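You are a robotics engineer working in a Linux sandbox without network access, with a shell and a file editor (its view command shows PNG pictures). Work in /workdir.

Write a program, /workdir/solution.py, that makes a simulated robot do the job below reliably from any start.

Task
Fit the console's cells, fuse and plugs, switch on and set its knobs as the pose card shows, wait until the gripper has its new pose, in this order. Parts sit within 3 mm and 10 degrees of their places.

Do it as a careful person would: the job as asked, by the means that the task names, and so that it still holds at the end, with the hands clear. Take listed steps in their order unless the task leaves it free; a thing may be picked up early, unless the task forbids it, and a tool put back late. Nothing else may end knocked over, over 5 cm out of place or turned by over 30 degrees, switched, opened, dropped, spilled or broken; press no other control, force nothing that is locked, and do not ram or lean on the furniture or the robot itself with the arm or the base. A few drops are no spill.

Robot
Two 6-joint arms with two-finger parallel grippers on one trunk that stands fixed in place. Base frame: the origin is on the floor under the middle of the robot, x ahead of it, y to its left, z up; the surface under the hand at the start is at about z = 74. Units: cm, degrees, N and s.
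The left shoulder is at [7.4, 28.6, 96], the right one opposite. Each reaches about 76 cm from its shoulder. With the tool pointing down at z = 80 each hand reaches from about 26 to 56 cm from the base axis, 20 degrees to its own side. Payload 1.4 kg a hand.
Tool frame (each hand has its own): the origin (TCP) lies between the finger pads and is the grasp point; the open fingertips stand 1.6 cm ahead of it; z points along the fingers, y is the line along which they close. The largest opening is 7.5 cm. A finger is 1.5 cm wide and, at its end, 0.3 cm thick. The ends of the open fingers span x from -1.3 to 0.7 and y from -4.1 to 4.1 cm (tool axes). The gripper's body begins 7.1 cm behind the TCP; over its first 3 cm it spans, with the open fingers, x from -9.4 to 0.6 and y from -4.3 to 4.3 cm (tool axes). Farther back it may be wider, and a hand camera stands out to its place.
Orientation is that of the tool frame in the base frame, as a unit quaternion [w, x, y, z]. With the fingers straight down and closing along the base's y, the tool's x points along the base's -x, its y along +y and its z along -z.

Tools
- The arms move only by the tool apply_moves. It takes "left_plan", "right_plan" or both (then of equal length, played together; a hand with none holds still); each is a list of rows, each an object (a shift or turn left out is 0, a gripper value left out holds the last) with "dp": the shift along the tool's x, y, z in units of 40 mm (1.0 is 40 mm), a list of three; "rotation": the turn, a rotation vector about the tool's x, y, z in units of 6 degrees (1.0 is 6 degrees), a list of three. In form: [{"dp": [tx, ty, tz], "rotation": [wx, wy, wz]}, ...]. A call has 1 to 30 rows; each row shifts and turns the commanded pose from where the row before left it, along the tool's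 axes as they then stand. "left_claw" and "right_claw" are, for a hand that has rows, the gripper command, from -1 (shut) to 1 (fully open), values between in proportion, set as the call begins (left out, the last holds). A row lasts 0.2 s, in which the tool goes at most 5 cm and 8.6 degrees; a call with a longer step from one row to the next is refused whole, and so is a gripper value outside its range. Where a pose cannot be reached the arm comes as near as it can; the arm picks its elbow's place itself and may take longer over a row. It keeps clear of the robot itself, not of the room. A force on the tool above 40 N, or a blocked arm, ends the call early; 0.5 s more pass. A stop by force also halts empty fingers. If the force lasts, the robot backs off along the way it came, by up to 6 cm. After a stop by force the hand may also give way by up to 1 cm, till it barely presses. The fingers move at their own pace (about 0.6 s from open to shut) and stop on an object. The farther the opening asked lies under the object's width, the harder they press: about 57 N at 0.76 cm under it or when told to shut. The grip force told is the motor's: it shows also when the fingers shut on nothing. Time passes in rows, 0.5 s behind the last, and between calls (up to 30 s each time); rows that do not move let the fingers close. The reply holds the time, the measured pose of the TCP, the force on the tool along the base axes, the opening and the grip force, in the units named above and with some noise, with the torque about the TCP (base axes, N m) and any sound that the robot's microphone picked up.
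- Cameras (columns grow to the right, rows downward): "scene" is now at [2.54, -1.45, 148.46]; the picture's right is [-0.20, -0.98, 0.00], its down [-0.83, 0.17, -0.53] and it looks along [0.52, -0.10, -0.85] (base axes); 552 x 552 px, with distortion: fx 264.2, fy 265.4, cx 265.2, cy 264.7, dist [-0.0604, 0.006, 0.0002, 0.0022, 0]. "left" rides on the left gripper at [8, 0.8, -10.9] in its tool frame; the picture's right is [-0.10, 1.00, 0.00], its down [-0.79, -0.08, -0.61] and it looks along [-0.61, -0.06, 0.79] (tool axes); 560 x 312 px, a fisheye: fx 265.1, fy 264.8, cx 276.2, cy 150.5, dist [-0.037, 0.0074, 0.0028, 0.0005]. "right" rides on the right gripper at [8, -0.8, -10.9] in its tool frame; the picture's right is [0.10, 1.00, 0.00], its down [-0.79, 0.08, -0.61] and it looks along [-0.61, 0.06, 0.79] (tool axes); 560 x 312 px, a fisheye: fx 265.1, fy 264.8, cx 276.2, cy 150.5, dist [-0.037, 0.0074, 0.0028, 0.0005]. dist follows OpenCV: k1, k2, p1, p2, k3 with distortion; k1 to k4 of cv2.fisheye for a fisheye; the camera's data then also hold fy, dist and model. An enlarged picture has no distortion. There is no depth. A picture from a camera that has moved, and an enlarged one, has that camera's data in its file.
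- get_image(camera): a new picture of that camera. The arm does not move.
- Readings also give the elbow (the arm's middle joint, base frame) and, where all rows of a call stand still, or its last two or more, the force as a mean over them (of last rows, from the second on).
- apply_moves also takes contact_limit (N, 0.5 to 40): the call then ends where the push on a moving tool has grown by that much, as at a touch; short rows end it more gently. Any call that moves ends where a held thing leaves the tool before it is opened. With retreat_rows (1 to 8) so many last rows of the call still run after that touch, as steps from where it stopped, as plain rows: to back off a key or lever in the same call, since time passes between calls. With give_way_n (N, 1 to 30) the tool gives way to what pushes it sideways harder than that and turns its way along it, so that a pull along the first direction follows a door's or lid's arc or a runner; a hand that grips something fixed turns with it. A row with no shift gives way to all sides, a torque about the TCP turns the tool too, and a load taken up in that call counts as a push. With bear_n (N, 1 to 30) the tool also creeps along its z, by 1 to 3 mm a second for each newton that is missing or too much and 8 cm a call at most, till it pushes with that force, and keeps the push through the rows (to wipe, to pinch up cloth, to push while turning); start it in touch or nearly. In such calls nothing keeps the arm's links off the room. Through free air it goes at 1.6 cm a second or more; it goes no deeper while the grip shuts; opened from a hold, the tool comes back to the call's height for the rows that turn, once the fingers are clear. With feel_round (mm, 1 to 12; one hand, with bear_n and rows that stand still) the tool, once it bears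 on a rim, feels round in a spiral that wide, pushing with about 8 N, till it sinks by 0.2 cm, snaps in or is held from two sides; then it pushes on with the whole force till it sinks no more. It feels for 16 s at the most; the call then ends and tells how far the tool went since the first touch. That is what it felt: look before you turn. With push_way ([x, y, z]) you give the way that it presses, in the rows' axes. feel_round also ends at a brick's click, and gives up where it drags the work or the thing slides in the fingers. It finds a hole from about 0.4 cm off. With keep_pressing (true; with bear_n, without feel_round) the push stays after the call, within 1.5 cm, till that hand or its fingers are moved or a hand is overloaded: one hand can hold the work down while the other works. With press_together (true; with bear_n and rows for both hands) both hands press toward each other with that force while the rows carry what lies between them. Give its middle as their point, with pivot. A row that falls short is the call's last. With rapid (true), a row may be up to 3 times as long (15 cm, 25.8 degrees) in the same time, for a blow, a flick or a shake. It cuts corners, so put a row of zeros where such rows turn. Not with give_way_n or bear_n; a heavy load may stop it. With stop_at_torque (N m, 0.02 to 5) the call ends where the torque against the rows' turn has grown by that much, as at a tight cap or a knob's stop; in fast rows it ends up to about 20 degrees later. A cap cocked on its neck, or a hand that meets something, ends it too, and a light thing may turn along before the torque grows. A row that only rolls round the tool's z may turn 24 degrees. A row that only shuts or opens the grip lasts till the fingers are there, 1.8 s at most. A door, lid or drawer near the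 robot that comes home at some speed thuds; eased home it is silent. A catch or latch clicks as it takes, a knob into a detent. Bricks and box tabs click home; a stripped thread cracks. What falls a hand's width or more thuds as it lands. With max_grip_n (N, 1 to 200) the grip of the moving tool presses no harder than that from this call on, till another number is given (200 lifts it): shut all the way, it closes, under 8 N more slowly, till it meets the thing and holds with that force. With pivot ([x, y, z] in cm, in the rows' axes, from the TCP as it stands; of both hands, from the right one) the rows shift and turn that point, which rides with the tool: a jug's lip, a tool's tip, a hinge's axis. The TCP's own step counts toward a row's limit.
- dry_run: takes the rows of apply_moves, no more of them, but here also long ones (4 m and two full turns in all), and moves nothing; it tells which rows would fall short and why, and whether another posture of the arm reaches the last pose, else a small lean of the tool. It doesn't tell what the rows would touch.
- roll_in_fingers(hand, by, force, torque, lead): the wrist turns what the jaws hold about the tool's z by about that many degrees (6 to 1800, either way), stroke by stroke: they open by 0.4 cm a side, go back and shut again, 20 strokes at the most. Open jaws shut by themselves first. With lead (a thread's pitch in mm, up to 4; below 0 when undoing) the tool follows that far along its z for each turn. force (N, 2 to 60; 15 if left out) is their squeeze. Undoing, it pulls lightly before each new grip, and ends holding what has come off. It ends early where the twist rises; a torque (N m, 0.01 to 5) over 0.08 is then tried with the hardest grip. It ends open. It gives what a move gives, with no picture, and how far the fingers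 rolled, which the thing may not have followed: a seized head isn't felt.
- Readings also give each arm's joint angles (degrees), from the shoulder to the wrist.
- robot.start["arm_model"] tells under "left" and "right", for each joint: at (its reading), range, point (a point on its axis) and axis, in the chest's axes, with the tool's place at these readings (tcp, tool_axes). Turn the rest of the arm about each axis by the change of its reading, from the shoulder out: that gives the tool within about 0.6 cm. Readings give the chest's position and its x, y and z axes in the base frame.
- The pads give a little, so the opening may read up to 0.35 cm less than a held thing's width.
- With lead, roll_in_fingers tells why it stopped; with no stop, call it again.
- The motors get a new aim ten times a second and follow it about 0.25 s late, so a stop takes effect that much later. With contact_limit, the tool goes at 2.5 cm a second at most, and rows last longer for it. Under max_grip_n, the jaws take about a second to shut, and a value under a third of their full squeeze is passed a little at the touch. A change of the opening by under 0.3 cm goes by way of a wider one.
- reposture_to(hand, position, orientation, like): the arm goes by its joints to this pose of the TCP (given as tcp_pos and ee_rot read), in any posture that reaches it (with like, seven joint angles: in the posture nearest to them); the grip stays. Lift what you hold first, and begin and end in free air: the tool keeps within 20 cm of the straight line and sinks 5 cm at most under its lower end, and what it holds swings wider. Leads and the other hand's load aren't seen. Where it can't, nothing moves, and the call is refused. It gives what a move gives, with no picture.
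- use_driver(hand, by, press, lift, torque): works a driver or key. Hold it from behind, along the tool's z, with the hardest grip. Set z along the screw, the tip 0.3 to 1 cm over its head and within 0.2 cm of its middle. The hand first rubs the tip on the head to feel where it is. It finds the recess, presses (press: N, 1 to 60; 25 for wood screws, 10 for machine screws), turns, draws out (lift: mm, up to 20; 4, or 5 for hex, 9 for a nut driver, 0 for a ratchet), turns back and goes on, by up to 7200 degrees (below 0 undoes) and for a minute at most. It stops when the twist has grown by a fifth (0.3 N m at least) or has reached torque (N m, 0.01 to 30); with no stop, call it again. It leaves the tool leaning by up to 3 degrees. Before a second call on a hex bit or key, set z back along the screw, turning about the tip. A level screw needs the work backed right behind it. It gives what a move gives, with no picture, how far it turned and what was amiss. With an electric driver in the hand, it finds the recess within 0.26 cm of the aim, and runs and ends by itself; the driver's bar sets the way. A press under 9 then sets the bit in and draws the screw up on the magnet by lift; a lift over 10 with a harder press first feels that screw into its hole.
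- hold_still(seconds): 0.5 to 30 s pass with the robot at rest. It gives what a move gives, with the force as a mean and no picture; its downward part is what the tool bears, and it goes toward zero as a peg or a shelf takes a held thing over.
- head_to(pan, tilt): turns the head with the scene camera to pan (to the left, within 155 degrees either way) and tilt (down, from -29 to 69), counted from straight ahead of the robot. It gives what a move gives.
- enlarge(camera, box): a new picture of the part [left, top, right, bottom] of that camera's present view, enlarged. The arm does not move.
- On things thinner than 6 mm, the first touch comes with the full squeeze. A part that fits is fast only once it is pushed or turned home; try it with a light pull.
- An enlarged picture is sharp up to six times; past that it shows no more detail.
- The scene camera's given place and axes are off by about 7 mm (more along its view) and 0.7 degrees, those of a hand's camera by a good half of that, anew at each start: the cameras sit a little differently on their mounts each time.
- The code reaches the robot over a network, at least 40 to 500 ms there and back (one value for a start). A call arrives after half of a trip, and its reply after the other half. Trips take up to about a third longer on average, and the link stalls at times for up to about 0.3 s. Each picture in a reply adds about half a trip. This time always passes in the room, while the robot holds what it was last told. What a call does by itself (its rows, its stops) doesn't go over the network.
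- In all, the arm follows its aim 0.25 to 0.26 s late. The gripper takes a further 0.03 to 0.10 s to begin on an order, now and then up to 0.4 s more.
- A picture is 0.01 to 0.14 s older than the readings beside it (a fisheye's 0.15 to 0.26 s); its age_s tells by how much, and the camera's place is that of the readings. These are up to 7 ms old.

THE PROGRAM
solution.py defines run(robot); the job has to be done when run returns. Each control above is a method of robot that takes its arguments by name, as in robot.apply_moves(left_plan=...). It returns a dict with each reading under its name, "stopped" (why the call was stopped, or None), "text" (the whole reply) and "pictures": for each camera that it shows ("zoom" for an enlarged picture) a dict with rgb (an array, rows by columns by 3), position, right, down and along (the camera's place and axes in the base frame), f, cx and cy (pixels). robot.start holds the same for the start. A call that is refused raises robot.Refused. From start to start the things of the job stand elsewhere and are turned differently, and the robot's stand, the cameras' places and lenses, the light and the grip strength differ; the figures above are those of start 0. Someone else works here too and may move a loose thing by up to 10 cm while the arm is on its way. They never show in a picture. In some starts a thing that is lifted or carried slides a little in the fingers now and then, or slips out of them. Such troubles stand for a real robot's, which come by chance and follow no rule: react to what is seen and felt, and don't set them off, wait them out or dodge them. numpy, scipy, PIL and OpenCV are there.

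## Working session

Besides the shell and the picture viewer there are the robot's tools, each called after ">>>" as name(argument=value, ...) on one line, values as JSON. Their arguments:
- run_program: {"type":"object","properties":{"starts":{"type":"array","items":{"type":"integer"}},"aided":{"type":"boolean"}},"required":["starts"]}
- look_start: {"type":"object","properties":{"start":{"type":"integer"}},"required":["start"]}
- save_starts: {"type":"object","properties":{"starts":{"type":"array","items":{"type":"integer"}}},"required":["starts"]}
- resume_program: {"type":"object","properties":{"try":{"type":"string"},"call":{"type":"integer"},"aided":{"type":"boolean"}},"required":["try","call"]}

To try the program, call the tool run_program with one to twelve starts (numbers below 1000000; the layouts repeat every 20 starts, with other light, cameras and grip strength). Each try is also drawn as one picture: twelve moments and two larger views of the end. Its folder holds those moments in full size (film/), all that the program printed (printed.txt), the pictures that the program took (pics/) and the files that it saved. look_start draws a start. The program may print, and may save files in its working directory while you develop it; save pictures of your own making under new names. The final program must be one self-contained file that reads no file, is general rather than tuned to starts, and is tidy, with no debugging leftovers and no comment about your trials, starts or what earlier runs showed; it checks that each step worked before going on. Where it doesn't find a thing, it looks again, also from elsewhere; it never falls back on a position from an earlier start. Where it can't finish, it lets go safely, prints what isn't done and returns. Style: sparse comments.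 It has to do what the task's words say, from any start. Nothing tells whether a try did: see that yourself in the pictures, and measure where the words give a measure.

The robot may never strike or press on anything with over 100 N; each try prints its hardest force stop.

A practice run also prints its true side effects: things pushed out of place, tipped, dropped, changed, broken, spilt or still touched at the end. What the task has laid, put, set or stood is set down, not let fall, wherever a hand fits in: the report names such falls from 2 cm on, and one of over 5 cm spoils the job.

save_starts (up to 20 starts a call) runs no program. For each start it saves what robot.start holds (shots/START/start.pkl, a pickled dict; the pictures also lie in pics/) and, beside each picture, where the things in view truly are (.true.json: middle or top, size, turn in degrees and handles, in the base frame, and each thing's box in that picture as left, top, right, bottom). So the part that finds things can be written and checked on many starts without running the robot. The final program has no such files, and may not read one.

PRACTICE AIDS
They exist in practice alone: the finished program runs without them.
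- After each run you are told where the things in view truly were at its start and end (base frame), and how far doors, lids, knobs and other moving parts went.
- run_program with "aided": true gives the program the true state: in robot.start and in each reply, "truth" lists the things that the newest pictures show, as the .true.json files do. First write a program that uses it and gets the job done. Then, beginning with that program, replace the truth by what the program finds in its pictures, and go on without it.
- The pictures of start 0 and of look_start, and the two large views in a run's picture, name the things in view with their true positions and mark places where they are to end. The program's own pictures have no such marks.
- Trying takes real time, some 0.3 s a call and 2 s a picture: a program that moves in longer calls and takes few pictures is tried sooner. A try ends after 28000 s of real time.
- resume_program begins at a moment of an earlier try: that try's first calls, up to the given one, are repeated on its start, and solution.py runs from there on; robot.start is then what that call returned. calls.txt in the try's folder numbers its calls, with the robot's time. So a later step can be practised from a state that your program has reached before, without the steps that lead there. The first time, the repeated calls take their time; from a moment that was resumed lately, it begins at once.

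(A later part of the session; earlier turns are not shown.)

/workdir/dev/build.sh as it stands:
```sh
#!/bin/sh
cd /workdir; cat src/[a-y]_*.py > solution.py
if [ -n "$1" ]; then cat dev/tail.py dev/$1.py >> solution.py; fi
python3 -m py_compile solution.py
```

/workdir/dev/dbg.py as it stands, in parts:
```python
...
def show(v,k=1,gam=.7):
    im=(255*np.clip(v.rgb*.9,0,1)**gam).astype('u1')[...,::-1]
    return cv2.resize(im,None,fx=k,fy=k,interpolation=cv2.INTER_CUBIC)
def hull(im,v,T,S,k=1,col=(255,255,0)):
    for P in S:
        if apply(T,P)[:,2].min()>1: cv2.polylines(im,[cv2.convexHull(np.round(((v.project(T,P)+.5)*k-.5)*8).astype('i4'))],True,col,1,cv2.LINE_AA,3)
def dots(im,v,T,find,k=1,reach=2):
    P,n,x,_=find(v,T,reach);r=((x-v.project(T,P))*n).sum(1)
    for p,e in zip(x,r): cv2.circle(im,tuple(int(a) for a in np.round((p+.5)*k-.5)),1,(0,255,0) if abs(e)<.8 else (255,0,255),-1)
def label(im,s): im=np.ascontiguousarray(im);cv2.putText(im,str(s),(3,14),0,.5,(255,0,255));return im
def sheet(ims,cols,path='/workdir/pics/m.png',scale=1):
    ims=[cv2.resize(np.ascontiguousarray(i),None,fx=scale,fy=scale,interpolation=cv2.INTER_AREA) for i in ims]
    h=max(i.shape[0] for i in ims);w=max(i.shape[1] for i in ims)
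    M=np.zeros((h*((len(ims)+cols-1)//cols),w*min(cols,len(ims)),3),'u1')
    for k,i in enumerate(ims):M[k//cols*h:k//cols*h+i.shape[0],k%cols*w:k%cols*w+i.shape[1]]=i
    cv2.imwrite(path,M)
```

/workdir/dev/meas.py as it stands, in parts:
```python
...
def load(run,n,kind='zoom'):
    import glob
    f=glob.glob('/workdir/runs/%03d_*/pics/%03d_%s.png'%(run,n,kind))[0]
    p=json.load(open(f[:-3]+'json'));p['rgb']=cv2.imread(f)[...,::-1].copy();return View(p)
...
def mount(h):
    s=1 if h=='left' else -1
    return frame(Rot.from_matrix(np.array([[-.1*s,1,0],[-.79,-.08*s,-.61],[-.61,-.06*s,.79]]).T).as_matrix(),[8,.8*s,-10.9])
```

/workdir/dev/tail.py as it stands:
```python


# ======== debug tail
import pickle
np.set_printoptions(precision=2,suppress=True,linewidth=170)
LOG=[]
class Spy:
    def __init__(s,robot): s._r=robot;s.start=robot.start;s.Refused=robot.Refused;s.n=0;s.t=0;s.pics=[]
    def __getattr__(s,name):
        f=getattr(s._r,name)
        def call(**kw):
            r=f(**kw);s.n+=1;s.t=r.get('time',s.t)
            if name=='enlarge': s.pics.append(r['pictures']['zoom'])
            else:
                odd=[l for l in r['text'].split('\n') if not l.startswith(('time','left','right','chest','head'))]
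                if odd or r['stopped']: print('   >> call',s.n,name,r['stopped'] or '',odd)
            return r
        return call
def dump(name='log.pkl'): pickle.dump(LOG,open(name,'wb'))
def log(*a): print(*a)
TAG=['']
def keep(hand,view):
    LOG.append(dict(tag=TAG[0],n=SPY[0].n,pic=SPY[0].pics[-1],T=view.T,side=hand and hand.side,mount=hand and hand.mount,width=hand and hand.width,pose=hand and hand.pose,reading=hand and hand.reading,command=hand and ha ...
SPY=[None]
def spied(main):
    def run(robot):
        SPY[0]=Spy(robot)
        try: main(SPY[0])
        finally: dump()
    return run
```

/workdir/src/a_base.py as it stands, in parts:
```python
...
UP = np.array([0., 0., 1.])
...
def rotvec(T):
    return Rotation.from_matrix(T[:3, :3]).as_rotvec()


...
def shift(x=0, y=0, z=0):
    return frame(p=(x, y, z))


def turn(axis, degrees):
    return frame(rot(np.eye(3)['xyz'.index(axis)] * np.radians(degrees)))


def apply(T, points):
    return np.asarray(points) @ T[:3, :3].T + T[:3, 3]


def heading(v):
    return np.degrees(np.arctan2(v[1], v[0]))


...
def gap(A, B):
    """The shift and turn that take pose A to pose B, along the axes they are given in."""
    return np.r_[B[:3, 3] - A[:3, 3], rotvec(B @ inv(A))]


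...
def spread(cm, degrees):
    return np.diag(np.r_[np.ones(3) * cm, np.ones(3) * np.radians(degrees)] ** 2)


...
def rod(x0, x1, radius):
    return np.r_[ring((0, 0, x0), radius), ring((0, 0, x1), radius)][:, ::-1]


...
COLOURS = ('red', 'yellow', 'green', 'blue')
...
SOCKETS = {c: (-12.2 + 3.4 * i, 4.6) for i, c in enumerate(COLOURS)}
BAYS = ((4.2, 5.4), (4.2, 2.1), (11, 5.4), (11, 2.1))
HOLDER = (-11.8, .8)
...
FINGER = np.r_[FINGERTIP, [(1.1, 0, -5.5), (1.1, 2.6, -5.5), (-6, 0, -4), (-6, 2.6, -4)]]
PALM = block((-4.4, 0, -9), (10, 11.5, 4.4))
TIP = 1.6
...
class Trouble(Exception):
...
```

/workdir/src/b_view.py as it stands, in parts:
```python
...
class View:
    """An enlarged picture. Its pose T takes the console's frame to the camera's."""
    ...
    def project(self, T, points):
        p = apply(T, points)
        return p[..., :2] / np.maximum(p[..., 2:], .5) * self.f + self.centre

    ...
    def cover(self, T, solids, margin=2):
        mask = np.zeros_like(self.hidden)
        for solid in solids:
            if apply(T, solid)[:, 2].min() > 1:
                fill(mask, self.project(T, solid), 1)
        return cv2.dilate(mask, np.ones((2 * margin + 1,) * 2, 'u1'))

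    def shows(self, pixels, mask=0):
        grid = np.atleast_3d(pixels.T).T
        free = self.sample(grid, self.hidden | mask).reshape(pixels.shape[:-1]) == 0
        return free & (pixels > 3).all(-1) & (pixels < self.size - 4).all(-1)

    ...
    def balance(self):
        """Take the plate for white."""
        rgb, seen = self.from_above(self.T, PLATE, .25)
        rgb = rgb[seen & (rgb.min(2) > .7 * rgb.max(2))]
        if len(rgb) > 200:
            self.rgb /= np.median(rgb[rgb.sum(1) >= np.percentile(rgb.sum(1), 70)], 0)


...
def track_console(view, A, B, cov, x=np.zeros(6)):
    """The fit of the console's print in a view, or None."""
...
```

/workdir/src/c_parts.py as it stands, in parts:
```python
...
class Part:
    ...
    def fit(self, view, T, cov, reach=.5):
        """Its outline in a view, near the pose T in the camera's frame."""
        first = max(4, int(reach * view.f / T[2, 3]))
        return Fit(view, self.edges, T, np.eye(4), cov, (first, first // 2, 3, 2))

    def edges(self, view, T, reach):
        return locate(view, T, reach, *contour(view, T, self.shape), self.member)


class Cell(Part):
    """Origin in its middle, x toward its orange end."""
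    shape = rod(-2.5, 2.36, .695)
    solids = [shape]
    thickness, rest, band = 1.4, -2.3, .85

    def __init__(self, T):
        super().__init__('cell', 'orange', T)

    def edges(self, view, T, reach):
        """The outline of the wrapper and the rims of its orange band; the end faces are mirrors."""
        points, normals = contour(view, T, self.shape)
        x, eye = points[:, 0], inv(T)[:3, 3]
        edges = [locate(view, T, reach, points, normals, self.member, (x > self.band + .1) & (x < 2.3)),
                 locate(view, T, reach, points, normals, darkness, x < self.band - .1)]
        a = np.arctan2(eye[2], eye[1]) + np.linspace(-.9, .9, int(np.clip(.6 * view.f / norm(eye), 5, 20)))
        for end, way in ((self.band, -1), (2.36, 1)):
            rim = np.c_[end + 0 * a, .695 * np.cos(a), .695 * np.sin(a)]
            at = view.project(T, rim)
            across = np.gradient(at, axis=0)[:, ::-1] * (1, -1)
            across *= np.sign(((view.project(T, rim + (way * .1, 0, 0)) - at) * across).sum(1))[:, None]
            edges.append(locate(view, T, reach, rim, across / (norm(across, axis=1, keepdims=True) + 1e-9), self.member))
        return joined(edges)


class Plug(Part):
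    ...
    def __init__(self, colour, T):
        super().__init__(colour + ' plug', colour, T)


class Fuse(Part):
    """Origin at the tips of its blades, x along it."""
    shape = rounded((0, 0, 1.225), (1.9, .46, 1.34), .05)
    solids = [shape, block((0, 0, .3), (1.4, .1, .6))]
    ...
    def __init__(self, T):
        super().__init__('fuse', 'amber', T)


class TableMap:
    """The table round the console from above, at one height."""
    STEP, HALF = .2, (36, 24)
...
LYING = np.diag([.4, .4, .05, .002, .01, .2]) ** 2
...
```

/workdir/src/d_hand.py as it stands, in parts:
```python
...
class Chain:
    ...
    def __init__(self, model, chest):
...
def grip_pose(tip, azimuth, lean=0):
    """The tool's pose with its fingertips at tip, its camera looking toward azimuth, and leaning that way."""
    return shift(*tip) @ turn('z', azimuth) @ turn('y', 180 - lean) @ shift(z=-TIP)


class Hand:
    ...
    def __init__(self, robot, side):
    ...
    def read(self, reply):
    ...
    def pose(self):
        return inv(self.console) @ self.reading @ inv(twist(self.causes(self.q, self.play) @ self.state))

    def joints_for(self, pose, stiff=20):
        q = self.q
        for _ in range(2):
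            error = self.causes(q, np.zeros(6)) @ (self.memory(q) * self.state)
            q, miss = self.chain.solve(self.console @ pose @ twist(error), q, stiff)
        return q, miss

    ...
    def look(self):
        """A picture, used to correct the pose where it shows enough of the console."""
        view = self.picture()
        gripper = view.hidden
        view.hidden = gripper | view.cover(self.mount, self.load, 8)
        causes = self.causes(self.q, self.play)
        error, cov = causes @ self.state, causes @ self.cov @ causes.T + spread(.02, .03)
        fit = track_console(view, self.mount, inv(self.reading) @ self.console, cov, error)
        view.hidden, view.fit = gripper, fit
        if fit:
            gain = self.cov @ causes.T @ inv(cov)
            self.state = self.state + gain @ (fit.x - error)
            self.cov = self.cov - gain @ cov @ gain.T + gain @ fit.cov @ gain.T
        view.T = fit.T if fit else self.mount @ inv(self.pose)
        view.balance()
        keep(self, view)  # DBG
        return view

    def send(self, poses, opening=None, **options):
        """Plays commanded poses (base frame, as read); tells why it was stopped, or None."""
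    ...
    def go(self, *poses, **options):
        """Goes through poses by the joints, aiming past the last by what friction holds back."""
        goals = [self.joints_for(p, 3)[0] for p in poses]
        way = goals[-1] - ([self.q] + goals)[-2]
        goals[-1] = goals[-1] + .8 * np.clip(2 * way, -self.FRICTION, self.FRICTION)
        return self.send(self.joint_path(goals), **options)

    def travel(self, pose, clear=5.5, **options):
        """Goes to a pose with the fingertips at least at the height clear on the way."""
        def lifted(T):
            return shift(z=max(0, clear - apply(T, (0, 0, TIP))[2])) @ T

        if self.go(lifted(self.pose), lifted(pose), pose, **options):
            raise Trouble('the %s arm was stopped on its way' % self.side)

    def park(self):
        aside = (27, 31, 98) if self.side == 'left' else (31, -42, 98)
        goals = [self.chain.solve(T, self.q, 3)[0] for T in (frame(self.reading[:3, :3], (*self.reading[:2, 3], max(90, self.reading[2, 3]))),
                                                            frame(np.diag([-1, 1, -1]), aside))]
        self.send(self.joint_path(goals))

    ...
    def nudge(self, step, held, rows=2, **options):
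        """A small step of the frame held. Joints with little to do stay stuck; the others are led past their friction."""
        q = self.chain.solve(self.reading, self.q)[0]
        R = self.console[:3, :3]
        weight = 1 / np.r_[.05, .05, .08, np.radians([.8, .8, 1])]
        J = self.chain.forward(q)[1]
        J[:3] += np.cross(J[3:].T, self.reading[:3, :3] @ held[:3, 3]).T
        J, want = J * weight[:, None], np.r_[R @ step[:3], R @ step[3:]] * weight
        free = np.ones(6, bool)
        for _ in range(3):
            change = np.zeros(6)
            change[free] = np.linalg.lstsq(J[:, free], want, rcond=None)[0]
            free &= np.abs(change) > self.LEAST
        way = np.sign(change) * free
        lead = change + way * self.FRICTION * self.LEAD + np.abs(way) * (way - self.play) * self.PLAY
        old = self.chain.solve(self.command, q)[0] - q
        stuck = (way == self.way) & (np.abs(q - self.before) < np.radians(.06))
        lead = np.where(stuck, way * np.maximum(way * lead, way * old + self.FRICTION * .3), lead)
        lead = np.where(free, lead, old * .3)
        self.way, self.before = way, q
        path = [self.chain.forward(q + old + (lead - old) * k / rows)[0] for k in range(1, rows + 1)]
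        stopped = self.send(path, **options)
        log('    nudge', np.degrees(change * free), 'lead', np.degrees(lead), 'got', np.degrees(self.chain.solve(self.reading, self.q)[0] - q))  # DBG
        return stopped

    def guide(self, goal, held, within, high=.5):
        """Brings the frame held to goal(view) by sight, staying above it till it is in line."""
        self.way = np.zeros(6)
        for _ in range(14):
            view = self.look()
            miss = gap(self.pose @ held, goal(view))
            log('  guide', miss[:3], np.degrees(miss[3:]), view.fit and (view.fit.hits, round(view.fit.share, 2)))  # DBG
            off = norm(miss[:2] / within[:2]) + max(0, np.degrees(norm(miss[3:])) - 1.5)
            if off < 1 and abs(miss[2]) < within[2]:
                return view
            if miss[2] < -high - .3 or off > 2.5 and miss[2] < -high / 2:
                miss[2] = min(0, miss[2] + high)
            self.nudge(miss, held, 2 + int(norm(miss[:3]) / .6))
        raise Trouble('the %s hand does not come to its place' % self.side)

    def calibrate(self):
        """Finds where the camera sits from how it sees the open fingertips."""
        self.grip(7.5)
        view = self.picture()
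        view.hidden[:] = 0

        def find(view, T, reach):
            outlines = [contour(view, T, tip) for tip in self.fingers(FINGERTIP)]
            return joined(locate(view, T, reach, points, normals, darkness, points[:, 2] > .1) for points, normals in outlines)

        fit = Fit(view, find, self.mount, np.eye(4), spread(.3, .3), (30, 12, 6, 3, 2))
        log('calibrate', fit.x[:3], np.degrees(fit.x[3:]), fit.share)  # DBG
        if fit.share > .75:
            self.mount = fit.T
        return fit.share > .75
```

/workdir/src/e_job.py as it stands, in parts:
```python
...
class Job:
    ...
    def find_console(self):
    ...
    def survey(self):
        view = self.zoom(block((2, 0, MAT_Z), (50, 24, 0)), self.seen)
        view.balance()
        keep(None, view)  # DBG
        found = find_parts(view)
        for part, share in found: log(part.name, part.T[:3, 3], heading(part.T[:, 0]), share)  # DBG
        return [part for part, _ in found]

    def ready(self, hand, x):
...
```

```bash
cd /workdir && cat > dev/t.py <<'E'
from dbg import *
D=pickle.load(open('/workdir/runs/006_start0/log.pkl','rb'))
Ts=pickle.load(open('/workdir/dev/Ts1.pkl','rb'))
cells=[shift(21.5,v,-2.3)@turn('z',a) for v,a in((7.6,0),(3.1,180),(-1.4,0),(-5.9,0))]
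for i,T in Ts.items():
    e=D['log'][i];v=View(e['pic'])
    f=track_console(v,T,np.eye(4),spread(.1,.3))
    if not f: continue
    v.T=f.T;v.balance()
    for k,C in enumerate(cells):
        P=v.project(v.T@C,Cell.shape)
        if not v.shows(P).all() or (v.T@C)[2,3]<3: continue
        out=[]
        for band in (.75,.85,.95):
            c=Cell(C);c.band=band;g=c.fit(v,v.T@C,np.diag([.4,.4,.4,.002,.1,.2])**2)
            out.append('%.2f %s %s'%(g.share,(inv(v.T)@g.T)[:3,3]-C[:3,3],np.degrees(g.x[4:])))
        print(i,e['cam'],k,f.hits,'d%.0f'%norm((v.T@C)[:3,3]),' | '.join(out))
E
python3 dev/t.py
```

```text
0 scene 1 317 d82 0.76 [-0.09 -0.12  0.16] [ 2.05 -1.3 ] | 0.81 [-0.06 -0.06  0.04] [-2.81  1.34] | 0.76 [ 0.01 -0.06  0.05] [ 0.44 -0.29]
0 scene 2 317 d80 0.79 [ 0.05 -0.17  0.28] [1.75 0.94] | 0.82 [ 0.05 -0.15  0.24] [0.43 0.26] | 0.81 [ 0.04 -0.12  0.19] [-1.95 -0.96]
0 scene 3 317 d78 0.77 [ 0.06 -0.16  0.32] [0.35 0.2 ] | 0.85 [ 0.06 -0.16  0.31] [0.18 0.12] | 0.85 [ 0.05 -0.14  0.27] [-1.25 -0.51]
2 scene 1 212 d82 0.80 [-0.04 -0.4   0.66] [ 1.62 -0.88] | 0.90 [-0.01 -0.27  0.42] [-3.16  1.64] | 0.88 [-0.04 -0.18  0.25] [-7.26  3.88]
2 scene 2 212 d80 0.73 [ 0.1  -0.31  0.57] [-1.08 -0.53] | 0.83 [ 0.1  -0.3   0.56] [-0.67 -0.32] | 0.73 [ 0.1  -0.29  0.54] [-1.84 -0.91]
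3 scene 0 79 d85 0.74 [ 0.1  -0.33  0.5 ] [-1.36 -0.84] | 0.83 [ 0.1  -0.36  0.54] [-0.52 -0.29] | 0.75 [ 0.1  -0.33  0.49] [-1.91 -1.27]
3 scene 1 79 d82 0.78 [-0.04 -0.38  0.64] [ 1.79 -0.94] | 0.88 [-0.01 -0.24  0.39] [-2.96  1.61] | 0.84 [-0.03 -0.14  0.21] [-6.57  3.61]
3 scene 2 79 d80 0.73 [ 0.11 -0.32  0.62] [-1.11 -0.52] | 0.83 [ 0.11 -0.3   0.58] [-0.51 -0.25] | 0.72 [ 0.11 -0.29  0.56] [-1.89 -0.97]
12 right 0 181 d27 0.69 [ 0.26  0.17 -0.38] [7.69 4.92] | 0.59 [-0.1  -0.13  0.09] [3.33 2.09] | 0.63 [-0.29 -0.27  0.31] [-0.91 -0.44]
12 right 1 181 d25 0.69 [-0.06 -0.01 -0.09] [ 0.21 -0.33] | 0.67 [-0.1  -0.06  0.02] [-1.02  0.15] | 0.65 [-0.4  -0.32  0.62] [-4.86  2.02]
19 right 3 328 d32 0.65 [-0.15  0.    0.04] [-1.89  1.66] | 0.72 [-0.22  0.08  0.15] [-0.87  1.01] | 0.77 [-0.2   0.05  0.12] [-1.26  1.16]
21 right 2 248 d31 0.70 [-0.14  0.03  0.04] [-1.06  1.42] | 0.77 [-0.2   0.1   0.13] [-0.25  0.78] | 0.78 [-0.15  0.04  0.06] [-0.96  1.35]
21 right 3 248 d34 0.07 [-0.02 -0.04  0.01] [-1.04 -1.25] | 0.07 [-0.02 -0.04  0.01] [-1.04 -1.25] | 0.07 [-0.02 -0.04  0.01] [-1.04 -1.25]
38 right 0 62 d25 0.76 [-0.04  0.05 -0.18] [0.48 0.87] | 0.83 [-0.04  0.02 -0.15] [0.23 0.64] | 0.82 [-0.02 -0.02 -0.1 ] [-3.29 -2.81]
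38 right 1 62 d22 0.71 [-0.11 -0.03 -0.17] [ 6.79 -6.76] | 0.72 [-0.06 -0.06 -0.12] [ 0.76 -2.37] | 0.72 [-0.09  0.05 -0.24] [-6.35  2.27]
38 right 2 62 d20 0.62 [ 0.08 -0.19  0.28] [1.5  0.63] | 0.63 [ 0.05 -0.14  0.17] [-5.97 -3.08] | 0.66 [ 0.19 -0.57  1.07] [-14.16  -7.04]
38 right 3 62 d18 0.91 [-0.05  0.04 -0.27] [ 1.04 -0.06] | 1.00 [-0.06  0.04 -0.27] [2.14 0.17] | 0.92 [-0.12  0.08 -0.47] [-1.58 -0.47]
```

```bash
cd /workdir && cat > dev/t.py <<'E'
from dbg import *
L=pickle.load(open('/workdir/runs/013_start6/log.pkl','rb'))
def mk(l):
    v=View(l['pic']);v.T=l['T'];v.balance()
    v.hidden=v.cover(l['mount'],[(FINGER+(0,l['width']/2,0))*(1,s,1) for s in(1,-1)]+[PALM],4);return v
ims=[]
G=grip_pose((0,0,0),180)
for i,l in enumerate(L):
    if l['tag']=='pick':
        v=mk(l);C=shift(21.5,-5.9 if i<10 else -1.4 if i<30 else 7.6,-2.3);c=Cell(C)
        g=c.fit(v,v.T@C,np.diag([.8,.8,.8,.002,.01,.2])**2,1.2)
        print(i,'pick',g.hits,round(g.share,2),g.x[:3],np.degrees(g.x[4:]),'sd',np.sqrt(np.diag(g.cov))[:3],'tip in cell',apply(inv(g.T)@l['mount'],(0,0,TIP)))
    elif l['tag'] in('grasp','lifted','over','down') and i>22:
        v=mk(l);H=inv(grip_pose((.1,0,-.35),180));c=Cell(H)
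        g=c.fit(v,l['mount']@H,np.diag([.3,.03,.3,.001,.1,.01])**2)
        print(i,l['tag'],g.hits,round(g.share,2),'tip in cell',apply(inv(g.T)@l['mount'],(0,0,TIP)),np.degrees(g.x[4:]),'sd',np.sqrt(np.diag(g.cov))[[0,2]],np.degrees(np.sqrt(g.cov[4,4])).round(1))
    else: continue
    if i in(3,5,24,25,26,33,39,58):
        im=show(v,3);hull(im,v,g.T,[c.shape],3);dots(im,v,g.T,c.edges,3);ims.append(label(im[3*200:3*430,3*215:3*325],i))
sheet(ims,8,scale=.7)
E
python3 dev/t.py
```

```text
3 pick 94 0.71 [-0.53  0.72 -0.84] [0.23 0.6 ] sd [0.04 0.01 0.07] tip in cell [ 0.68 -0.85  2.99]
4 pick 94 0.92 [-0.47  0.81 -0.68] [-0.22 -0.95] sd [0.04 0.   0.06] tip in cell [ 0.8  -0.88  1.44]
5 pick 95 0.86 [-0.4   0.63 -0.62] [-0.48 -0.99] sd [0.04 0.   0.06] tip in cell [ 0.58 -0.75  0.27]
22 pick 102 0.77 [-0.03 -0.02 -0.12] [0.36 0.56] sd [0.04 0.   0.06] tip in cell [ 0.06 -0.07  2.94]
23 pick 100 0.74 [ 0.04 -0.02 -0.19] [0.46 0.65] sd [0.04 0.   0.05] tip in cell [ 0.34 -0.04  0.83]
24 pick 98 0.72 [ 0.01 -0.05 -0.11] [0.2  0.71] sd [0.04 0.   0.06] tip in cell [ 0.28 -0.03 -0.29]
25 grasp 53 0.84 tip in cell [ 0.06 -0.   -0.7 ] [-1.2  -0.24] sd [0.06 0.07] 0.5
26 lifted 52 0.83 tip in cell [ 0.19  0.01 -0.57] [ 0.1  -0.19] sd [0.05 0.06] 0.9
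27 over 62 0.98 tip in cell [ 0.08  0.01 -0.68] [-1.2  -0.24] sd [0.04 0.05] 0.4
28 over 55 0.86 tip in cell [ 0.03  0.   -0.74] [-1.5 -0.2] sd [0.05 0.07] 0.5
29 over 60 0.95 tip in cell [ 0.   -0.   -0.77] [-1.67 -0.19] sd [0.04 0.06] 0.4
30 over 60 0.94 tip in cell [-0.   -0.01 -0.77] [-1.72 -0.24] sd [0.04 0.06] 0.4
31 over 55 0.86 tip in cell [ 0.01 -0.   -0.76] [-1.66 -0.19] sd [0.04 0.06] 0.4
32 over 63 1.0 tip in cell [ 0.   -0.   -0.77] [-1.68 -0.18] sd [0.04 0.05] 0.4
33 over 62 0.98 tip in cell [ 0.   -0.   -0.77] [-1.68 -0.14] sd [0.04 0.05] 0.4
34 down 40 0.62 tip in cell [-0.08 -0.01 -0.86] [-2.3  -0.03] sd [0.1  0.13] 0.8
35 down 35 0.56 tip in cell [-1.16 -0.03 -1.82] [-7.85  0.12] sd [0.09 0.12] 0.7
36 down 30 0.48 tip in cell [-0.62 -0.05 -1.38] [-5.24  0.87] sd [0.09 0.11] 0.7
37 down 35 0.56 tip in cell [-1.33 -0.   -1.95] [-8.63 -1.27] sd [0.05 0.07] 0.4
38 down 35 0.56 tip in cell [-1.34  0.01 -1.95] [-8.84 -1.11] sd [0.04 0.06] 0.4
39 down 32 0.52 tip in cell [-1.2   0.01 -1.85] [-8.12 -1.01] sd [0.05 0.07] 0.4
41 pick 103 0.77 [-0.02  0.   -0.35] [0.22 0.4 ] sd [0.04 0.   0.06] tip in cell [ 0.2  -0.5   2.48]
42 pick 107 0.79 [-0.02  0.07 -0.26] [ 0.09 -0.45] sd [0.04 0.01 0.06] tip in cell [ 0.25 -0.16  1.16]
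43 pick 93 0.68 [-0.06  0.09 -0.3 ] [ 0.2  -0.04] sd [0.04 0.01 0.06] tip in cell [ 0.31 -0.18 -0.04]
44 grasp 63 0.95 tip in cell [ 0.08 -0.   -0.41] [-2.31 -0.11] sd [0.04 0.06] 0.4
45 lifted 56 0.82 tip in cell [ 0.19  0.01 -0.29] [-1.2  -0.05] sd [0.05 0.06] 0.8
46 over 40 0.65 tip in cell [-0.72 -0.01 -1.51] [-5.08  0.35] sd [0.05 0.07] 0.5
47 over 56 0.86 tip in cell [ 0.06 -0.01 -0.55] [-0.88 -0.01] sd [0.04 0.06] 0.5
48 over 55 0.83 tip in cell [ 0.07 -0.01 -0.49] [-1.29 -0.07] sd [0.05 0.06] 0.5
49 over 52 0.81 tip in cell [ 0.07 -0.01 -0.52] [-1.05  0.04] sd [0.05 0.07] 0.7
50 over 52 0.81 tip in cell [ 0.09 -0.01 -0.48] [-1.05 -0.04] sd [0.05 0.07] 0.6
51 over 57 0.88 tip in cell [ 0.08 -0.01 -0.48] [-1.12 -0.03] sd [0.05 0.06] 0.6
52 over 43 0.67 tip in cell [ 0.07 -0.   -0.59] [-0.22  0.09] sd [0.04 0.06] 0.5
53 down 40 0.62 tip in cell [ 0.04 -0.   -0.7 ] [2.52 0.04] sd [0.04 0.06] 0.5
54 down 41 0.62 tip in cell [ 0.1  -0.01 -0.81] [ 6.73 -0.01] sd [0.05 0.06] 0.6
55 down 42 0.65 tip in cell [ 0.12 -0.   -0.85] [7.81 0.1 ] sd [0.05 0.06] 0.6
56 down 40 0.62 tip in cell [ 0.15 -0.01 -0.87] [8.87 0.04] sd [0.05 0.06] 0.7
57 down 27 0.42 tip in cell [-0.91 -0.03 -1.59] [-4.96  0.53] sd [0.08 0.11] 0.8
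58 down 27 0.42 tip in cell [-0.93 -0.02 -1.6 ] [-5.1  0.5] sd [0.08 0.11] 0.9
```

View /workdir/pics/m.png

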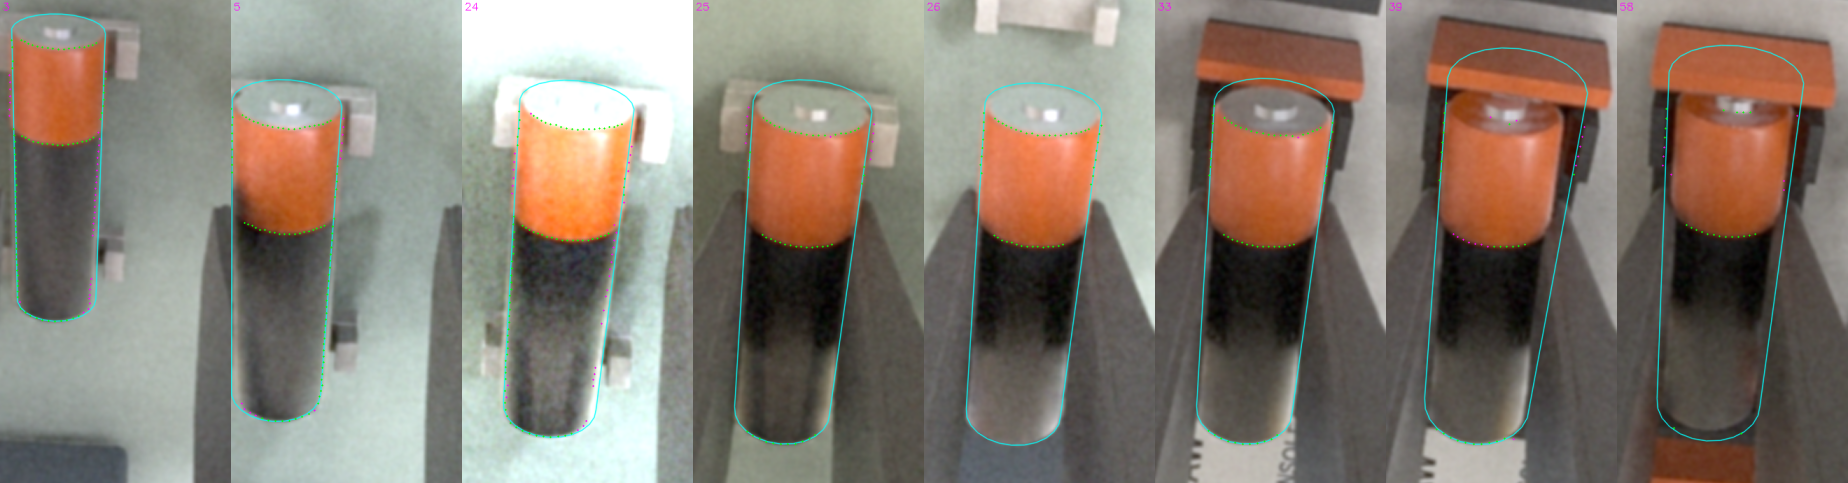

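```bash
cd /workdir && python3 - <<'E'
s=open('src/d_hand.py').read()
s=s.replace('''        view.balance()
        keep''','''        if fit:
            view.balance()
        keep''')
open('src/d_hand.py','w').write(s)
E
cat > dev/t.py <<'E'
from dbg import *
L=pickle.load(open('/workdir/runs/013_start6/log.pkl','rb'))
def mk(l):
    v=View(l['pic']);v.T=l['T']
    v.hidden=v.cover(l['mount'],[(FINGER+(0,l['width']/2,0))*(1,s,1) for s in(1,-1)]+[PALM],4);return v
def groups(c,v,T):
    P,n,x,_=c.edges(v,T,3);r=((x-v.project(T,P))*n).sum(1)
    g=dict(near=P[:,0]==2.36,band=P[:,0]==c.band,far=P[:,0]<-2.49,oside=(P[:,0]>.9)&(P[:,0]<2.3),bside=(P[:,0]>-2.49)&(P[:,0]<.8))
    return ' '.join('%s %.2f(%d)'%(k,np.median(r[m]) if m.any() else 0,m.sum()) for k,m in g.items())
for i,l in enumerate(L):
    if l['tag']=='pick':
        v=mk(l);C=shift(21.5,-5.9 if i<10 else -1.4 if i<30 else 7.6,-2.3);c=Cell(C)
        g=c.fit(v,v.T@C,np.diag([.8,.8,.8,.002,.002,.2])**2,1.2)
    elif l['tag'] in('grasp','lifted','over') and i>22:
        v=mk(l);H=inv(grip_pose((.1,0,-.35),180));c=Cell(H)
        g=c.fit(v,l['mount']@H,np.diag([.3,.03,.3,.001,.0001,.01])**2)
    else: continue
    print(i,l['tag'],round(g.share,2),apply(inv(g.T)@l['mount'],(0,0,TIP)),groups(c,v,g.T))
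E
python3 dev/t.py
```

```text
3 pick 0.68 [ 0.67 -0.84  2.95] near 0.16(17) band 0.10(17) far -0.09(17) oside 0.58(18) bside -0.45(56)
4 pick 0.92 [ 0.81 -0.89  1.46] near 0.07(18) band 0.05(17) far -0.36(15) oside 0.43(21) bside -0.10(29)
5 pick 0.84 [ 0.62 -0.75  0.32] near 0.15(20) band 0.25(19) far -0.34(17) oside 0.33(18) bside -0.10(29)
22 pick 0.77 [ 0.05 -0.06  2.89] near 0.05(17) band 0.03(17) far 0.06(16) oside 0.31(20) bside -0.51(57)
23 pick 0.74 [ 0.3  -0.04  0.77] near 0.15(19) band 0.07(19) far -0.29(17) oside 0.65(19) bside -0.61(56)
24 pick 0.71 [ 0.25 -0.02 -0.34] near 0.06(20) band 0.14(20) far -0.54(18) oside 0.63(18) bside -0.45(53)
25 grasp 0.89 [ 0.2   0.   -0.54] near 0.01(20) band 0.10(16) far -0.12(11) oside 2.49(16) bside 0.00(0)
26 lifted 0.82 [ 0.17  0.   -0.59] near -0.01(20) band -0.02(15) far 0.00(0) oside 0.06(16) bside 0.00(0)
27 over 0.98 [ 0.2   0.   -0.55] near 0.02(20) band 0.06(15) far -0.19(11) oside 0.55(16) bside 0.00(0)
28 over 1.0 [ 0.2  -0.   -0.55] near 0.03(20) band 0.15(16) far -0.15(11) oside 0.86(16) bside 0.00(0)
29 over 0.89 [ 0.2  -0.   -0.54] near 0.05(20) band 0.06(16) far -0.09(11) oside 0.84(13) bside 0.00(0)
30 over 0.92 [ 0.2   0.   -0.54] near 0.09(20) band 0.13(16) far -0.10(11) oside 0.91(13) bside 0.00(0)
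31 over 0.79 [ 0.21 -0.   -0.53] near 0.07(8) band 0.06(16) far -0.07(11) oside 0.92(16) bside 0.00(0)
32 over 0.97 [ 0.2   0.01 -0.54] near 0.00(20) band 0.14(15) far -0.16(11) oside 0.97(15) bside 0.00(0)
33 over 1.0 [ 0.2   0.   -0.54] near 0.03(20) band 0.08(16) far -0.09(11) oside 0.88(16) bside 0.00(0)
41 pick 0.74 [ 0.19 -0.5   2.44] near 0.11(18) band 0.09(18) far -0.03(17) oside 0.43(19) bside -0.70(55)
42 pick 0.75 [ 0.24 -0.17  1.13] near 0.01(19) band 0.09(19) far -0.28(17) oside 0.70(18) bside -0.59(52)
43 pick 0.69 [ 0.28 -0.18 -0.08] near 0.17(20) band 0.23(20) far -0.28(18) oside 0.57(17) bside -1.07(53)
44 grasp 0.91 [ 0.32  0.01 -0.1 ] near 0.08(20) band 0.26(16) far -0.21(11) oside 0.94(15) bside 0.00(0)
45 lifted 0.83 [ 0.26  0.01 -0.23] near -0.11(20) band -0.09(16) far 0.00(0) oside 0.26(18) bside 0.00(0)
46 over 0.59 [-0.05 -0.02 -0.85] near -0.04(20) band -2.92(16) far 0.32(10) oside 2.17(18) bside 0.00(0)
47 over 0.86 [ 0.14 -0.   -0.45] near -0.24(20) band -0.99(15) far 2.42(9) oside 0.49(18) bside 0.00(0)
48 over 0.85 [ 0.18 -0.01 -0.37] near -0.25(20) band -0.51(16) far 2.37(9) oside 0.58(18) bside 0.00(0)
49 over 0.86 [ 0.18 -0.01 -0.37] near -0.18(20) band -0.59(16) far 2.86(7) oside 0.57(18) bside 0.00(0)
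50 over 0.86 [ 0.18 -0.01 -0.38] near -0.19(20) band -0.69(16) far 2.35(8) oside 0.47(18) bside 0.00(0)
51 over 0.86 [ 0.17 -0.   -0.4 ] near -0.23(20) band -0.67(16) far 1.74(7) oside 0.48(18) bside 0.00(0)
52 over 0.67 [ 0.09 -0.   -0.56] near -0.08(20) band -1.55(15) far 0.99(10) oside 0.18(18) bside 0.00(0)
```

```bash
cd /workdir && python3 - <<'E'
s=open('src/d_hand.py').read()
s=s.replace('''        free = np.ones(6, bool)
        for _ in range(3):
            change = np.zeros(6)
            change[free] = np.linalg.lstsq(J[:, free], want, rcond=None)[0]
            free &= np.abs(change) > self.LEAST
''','''        free = np.ones(6, bool)
        change = np.linalg.lstsq(J, want, rcond=None)[0]
        for joint in (1, 4, 5, 0, 2, 3):
            if abs(change[joint]) < self.LEAST[joint]:
                free[joint] = False
                change = np.linalg.lstsq(J * free, want, rcond=None)[0]
''')
a=s.index('    def guide(');b=s.index('    def calibrate')
s=s[:a]+'''    def guide(self, goal, held, within):
        """Lowers the frame held to goal(view) by sight, staying above it till it is in line."""
        self.way = np.zeros(6)
        for count in range(14):
            view = self.look()
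            target = goal(view)
            miss = gap(self.pose @ held, target)
            log('  guide', miss[:3], np.degrees(miss[3:]), view.fit and (view.fit.hits, round(view.fit.share, 2)))  # DBG
            off = norm(miss[:2] / within[:2]) + max(0, np.degrees(norm(miss[3:])) / 2 - 1)
            if off < 1 + count / 14 and abs(miss[2]) < within[2]:
                return view
            miss[2] += max(-.4 * miss[2] * (miss[2] < -.7), min(norm(miss[:2]) - .25, 1.5), 0)
            self.nudge(miss, held, 1 + int(norm(miss[:3]) / .6))
        raise Trouble('the %s hand does not come to its place' % self.side)

'''+s[b:]
open('src/d_hand.py','w').write(s)

s=open('src/c_parts.py').read()
s=s.replace('''    def edges(self, view, T, reach):
        """The outline of the wrapper''','''    def grip(self, lean):
        return grip_pose((0, 0, -.35), 180, lean)

    def edges(self, view, T, reach):
        """The outline of the wrapper''')
s=s.replace('''        super().__init__(colour + ' plug', colour, T)
''','''        super().__init__(colour + ' plug', colour, T)

    def grip(self, lean):
        """The fingertips end just above the boot of the lead."""
        return grip_pose((0, 0, 1.99), 180, lean) @ shift(x=-.1, z=-.4)
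''')
s=s.replace('''        super().__init__('fuse', 'amber', T)
''','''        super().__init__('fuse', 'amber', T)

    def grip(self, lean):
        return grip_pose((0, 0, 1.2), 90, lean) @ shift(x=-.1)
''')
s=s.replace("rod(-2.5, 2.36, .695)","rod(-2.49, 2.36, .695)")
open('src/c_parts.py','w').write(s)
E
cat > dev/x3.py <<'E'
def least_lean(h,part,seat):
    for lean in range(0,50,3):
        g=part.grip(lean);out=shift(*(g[:2,2]/(norm(g[:2,2])+1e-9)*.8))
        if all(h.joints_for(out@shift(z=z)@T@g)[1]<.05 for T in(part.T,seat) for z in(0,3)): return lean
def F(h):
    r=h.reply;return h.console[:3,:3].T@np.array(r.get(h.side+'_mean force',r[h.side+'_force']))
def one(h,part,seat,entry,mode):
    lean=least_lean(h,part,seat);grip=part.grip(lean);TAG[0]='pick';print('== pick',part.name,part.T[:3,3],'lean',lean)
    if isinstance(part,Cell):
        h.travel(shift(-5,0,6.5)@part.T@grip,opening=part.thickness+1.4);h.look();h.go(shift(z=2.5)@part.T@grip)
    else: h.travel(shift(z=2.5)@part.T@grip,opening=part.thickness+1.4)
    def goal(view):
        f=part.fit(view,view.T@part.T,LYING if view.fit else LYING+np.diag([0,0,.2,0,0,0])**2,.8)
        T=inv(view.T)@f.T;print('   part',T[:3,3],round(heading(T[:,0]),1),f.hits,round(f.share,2))
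        if f.share>.5: part.T=shift(*T[:3,3])@turn('z',heading(T[:,0]))
        return part.T
    h.guide(goal,inv(grip),np.array([.15,.2,.12]) if not isinstance(part,Fuse) else np.array([.2,.15,.15]))
    h.grip(0);TAG[0]='grasp';v=h.look();print('width',h.width,h.reply[h.side+'_grasp_force'])
    held=inv(h.pose)@part.T;held[1,3]=0;print('tip in part',apply(inv(held),(0,0,TIP)),'want',apply(grip,(0,0,TIP)),np.degrees(rotvec(held@grip)))
    def inhand(v):
        f=part.fit(v,h.mount@held,np.diag([.2,.2,.2,.03,.03,.02])**2);T=inv(h.mount)@f.T
        print('   inhand',f.x[:3],np.degrees(f.x[3:]),f.hits,round(f.share,2));return T
    inhand(v)
    h.go(shift(z=2)@h.pose,shift(z=5)@h.pose);TAG[0]='lifted';v=h.look();inhand(v)
    h.load=[apply(held,s) for s in part.solids];TAG[0]='over'
    h.travel(shift(z=entry+2)@seat@inv(held),clear=7)
    def goal(view):
        inhand(view);return shift(z=entry+.3)@seat
    h.guide(goal,held,np.array([.1,.1,.2]))
    TAG[0]='down'
    miss=gap(h.pose@held,shift(z=entry-.3)@seat);h.nudge(miss,held,2)
    def tell(s):
        v=h.look();m=gap(seat,h.pose@held);print(s,m[:3],np.degrees(m[3:]),'F',F(h),'t',h.reply['time']);inhand(v);return m
    tell('entered')
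    way=(h.pose[:3,:3].T@-UP).tolist()
    for n in (10,20):
        h.send([h.command]*15,bear_n=n,push_way=way,**(dict(feel_round=3) if mode else {}));print(h.reply['text'][-300:] if n==10 and mode else '');h.command=h.reading
        m=tell('bear %d'%n)
        if m[2]<.15:break
    h.grip(part.thickness+1);h.load=[];h.go(shift(z=2)@h.pose,shift(z=4)@h.pose);TAG[0]='after';v=h.look()
    f=part.fit(v,v.T@seat,np.diag([.2,.2,.4,.03,.03,.02])**2);print('   after',f.x[:3],np.degrees(f.x[3:]),f.hits,round(f.share,2))
@spied
def run(robot):
    job=Job(robot);job.find_console();parts=job.survey()
    h=job.right;job.ready(h,8)
    cells=[p for p in parts if isinstance(p,Cell) and p.T[0,0]>.9 and p.T[0,3]>15]
    for k,(cell,bay) in enumerate(list(zip(cells,BAYS))[:2]):
        try: one(h,cell,shift(*bay,.85),1.15,k%2)
        except Trouble as e: print(e);h.grip(3)
    for k,c in enumerate(COLOURS):
        p=[p for p in parts if p.name==c+' plug'][0]
        try: one(h,p,shift(*SOCKETS[c],.1),.8,k%2)
        except Trouble as e: print(e);h.grip(3)
    h.park()
    h=job.left;job.ready(h,-8)
    one(h,[p for p in parts if p.name=='fuse'][0],shift(*HOLDER,.1),.55,0)
    h.park()
E
dev/build.sh x3
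```

```text
(no output)
```

>>> run_program(starts=[7])

```text
start 7: the program crashed; ended at 299 s after 239 calls; force stops 1, the hardest at 40 N; side effects: none; picture: runs/014_start7/film.png
truly, at the start (base frame, cm): console cell middle [39.3, -26.6, 76.0], turned -135.0 degrees; console cell middle [36.1, -23.4, 76.0], turned 45.0 degrees; console cell middle [32.9, -20.2, 76.0], turned -135.0 degrees; console cell middle [29.8, -17.0, 76.0], turned -135.0 degrees; console fuse middle [60.1, 10.6, 75.9], turned -135.0 degrees; red servo plug middle [53.1, -17.3, 76.4], turned -135.0 degrees; yellow servo plug middle [47.2, -23.3, 76.4], turned -135.0 degrees; green servo plug middle [56.1, -14.4, 76.4], turned -135.0 degrees; blue servo plug middle [50.1, -20.3, 76.4], turned -135.0 degrees; trainer arm middle [77.9, 5.5, 77.9], turned 45.0 degrees; console switch middle [38.0, -12.1, 78.7], turned to -12.0 degrees (shut -12.0, open 12.0); claw dial middle [41.9, -8.4, 79.4], turned to 54.0 degrees (shut 0.0, open 270.0); roll dial middle [46.2, -4.2, 79.4], turned to 135.0 degrees (shut 0.0, open 270.0); lift dial middle [50.4, 0.1, 79.4], turned to 0.0 degrees (shut 0.0, open 270.0); blue wiping cloth middle [34.4, -46.8, 75.4], its own corners [[35.5, -63.6, 74.1], [49.1, -50.3, 74.1], [32.1, -31.7, 74.1], [20.5, -42.4, 74.1]], 45% lying open; servo console middle [49.1, -6.0, 77.3], turned -135.0 degrees
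truly, at the end (base frame, cm): console cell middle [39.4, -26.6, 76.0], turned -135.0 degrees; console cell middle [36.2, -23.4, 76.0], turned 45.0 degrees; console cell middle [50.0, -12.8, 79.2], turned -135.0 degrees; console cell middle [47.7, -10.5, 79.2], turned -136.0 degrees; console fuse middle [60.1, 10.6, 75.9], turned -135.0 degrees; red servo plug middle [61.4, -0.7, 80.2], turned -135.0 degrees; yellow servo plug middle [47.4, -23.4, 76.5], turned -135.0 degrees; green servo plug middle [56.2, -14.7, 77.0], turned -130.0 degrees; blue servo plug middle [50.9, -21.0, 77.2], turned -134.0 degrees; trainer arm middle [78.0, 5.5, 77.9], turned 45.0 degrees; pan dial middle [54.7, 4.3, 79.4], turned to 54.0 degrees (shut 0.0, open 270.0); trainer project board middle [57.0, 1.8, 74.9], turned -135.0 degrees; lift dial middle [50.5, 0.1, 79.4], turned to 0.0 degrees (shut 0.0, open 270.0); blue wiping cloth middle [34.4, -46.8, 75.4], its own corners [[35.5, -63.6, 74.1], [49.1, -50.3, 74.1], [32.1, -31.7, 74.1], [20.5, -42.4, 74.1]], 45% lying open; pan servo lead middle [65.4, -6.5, 76.6]; servo console middle [49.2, -6.0, 77.3], turned -135.0 degrees
truly, parts that move: console switch turns from -12 (shut) to 12 (open) degrees: -12 at the start, -12 to -12 on the way, -12 at the end; claw dial turns from 0 (shut) to 270 (open) degrees: 54 at the start, 54 to 54 on the way, 54 at the end; roll dial turns from 0 (shut) to 270 (open) degrees: 135 at the start, 135 to 135 on the way, 135 at the end; lift dial turns from 0 (shut) to 270 (open) degrees: 0 at the start, 0 to 0 on the way, 0 at the end; pan dial turns from 0 (shut) to 270 (open) degrees: 54 at the start, 54 to 54 on the way, 54 at the end
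.23] [ 0.59  0.03 -3.97] (26, 1.0)
   >> call 233 apply_moves  ['stops so far: 1, the hardest at 40 N']
    nudge [-0.38 -0.   -0.74  0.23 -2.2  -3.68] lead [-0.86  0.02 -1.55  0.59 -2.56 -4.2 ] got [-0.76  0.02 -0.35  0.47 -1.58 -4.04]
   part [-19.55  -4.11  -3.33] 0.1 80 0.75
  guide [ 0.11  0.48 -0.02] [-0.05 -0.78  3.66] (26, 1.0)
   >> call 235 apply_moves  ['stops so far: 1, the hardest at 40 N']
    nudge [ 0.48 -0.   -0.29 -0.84  1.44  4.19] lead [ 0.96 -0.   -0.81 -1.2   1.8   4.71] got [ 0.4  -0.09 -0.05 -0.81  1.88  3.97]
   part [-19.56  -4.12  -3.32] -0.8 73 0.67
  guide [ 0.44  0.37 -0.07] [-0.01 -0.7  -1.28] (28, 1.0)
   >> call 237 apply_moves  ['stops so far: 1, the hardest at 40 N']
    nudge [ 0.27  0.   -0.5   0.38 -0.97 -0.5 ] lead [ 0.51  0.03 -1.02  0.74 -1.33 -1.02] got [ 0.19 -0.09  0.14 -0.08 -0.33 -1.  ]
   part [-19.55  -4.27  -3.31] -11.4 64 0.59
  guide [ 0.29  0.11 -0.08] [ -0.19  -0.94 -10.86] (27, 1.0)
Traceback (most recent call last):
  File "solution.py", line 848, in run
    try: main(SPY[0])
         ~~~~^^^^^^^^
  File "solution.py", line 906, in run
    one(h,[p for p in parts if p.name=='fuse'][0],shift(*HOLDER,.1),.55,0)
    ~~~^^^^^^^^^^^^^^^^^^^^^^^^^^^^^^^^^^^^^^^^^^^^^^^^^^^^^^^^^^^^^^^^^^^
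  File "solution.py", line 867, in one
    h.guide(goal,inv(grip),np.array([.15,.2,.12]) if not isinstance(part,Fuse) else np.array([.2,.15,.15]))
    ~~~~~~~^^^^^^^^^^^^^^^^^^^^^^^^^^^^^^^^^^^^^^^^^^^^^^^^^^^^^^^^^^^^^^^^^^^^^^^^^^^^^^^^^^^^^^^^^^^^^^^^
  File "solution.py", line 751, in guide
    self.nudge(miss, held, 1 + int(norm(miss[:3]) / .6))
    ~~~~~~~~~~^^^^^^^^^^^^^^^^^^^^^^^^^^^^^^^^^^^^^^^^^^
  File "solution.py", line 735, in nudge
    stopped = self.send(path, **options)
  File "solution.py", line 675, in send
    self.read(self.robot.apply_moves(**{self.side + '_plan': rows}, **options))
              ~~~~~~~~~~~~~~~~~~~~~~^^^^^^^^^^^^^^^^^^^^^^^^^^^^^^^^^^^^^^^^^^
  File "solution.py", line 832, in call
    r=f(**kw);s.n+=1;s.t=r.get('time',s.t)
Refused: row 1 steps farther than a row can; nothing moved
```

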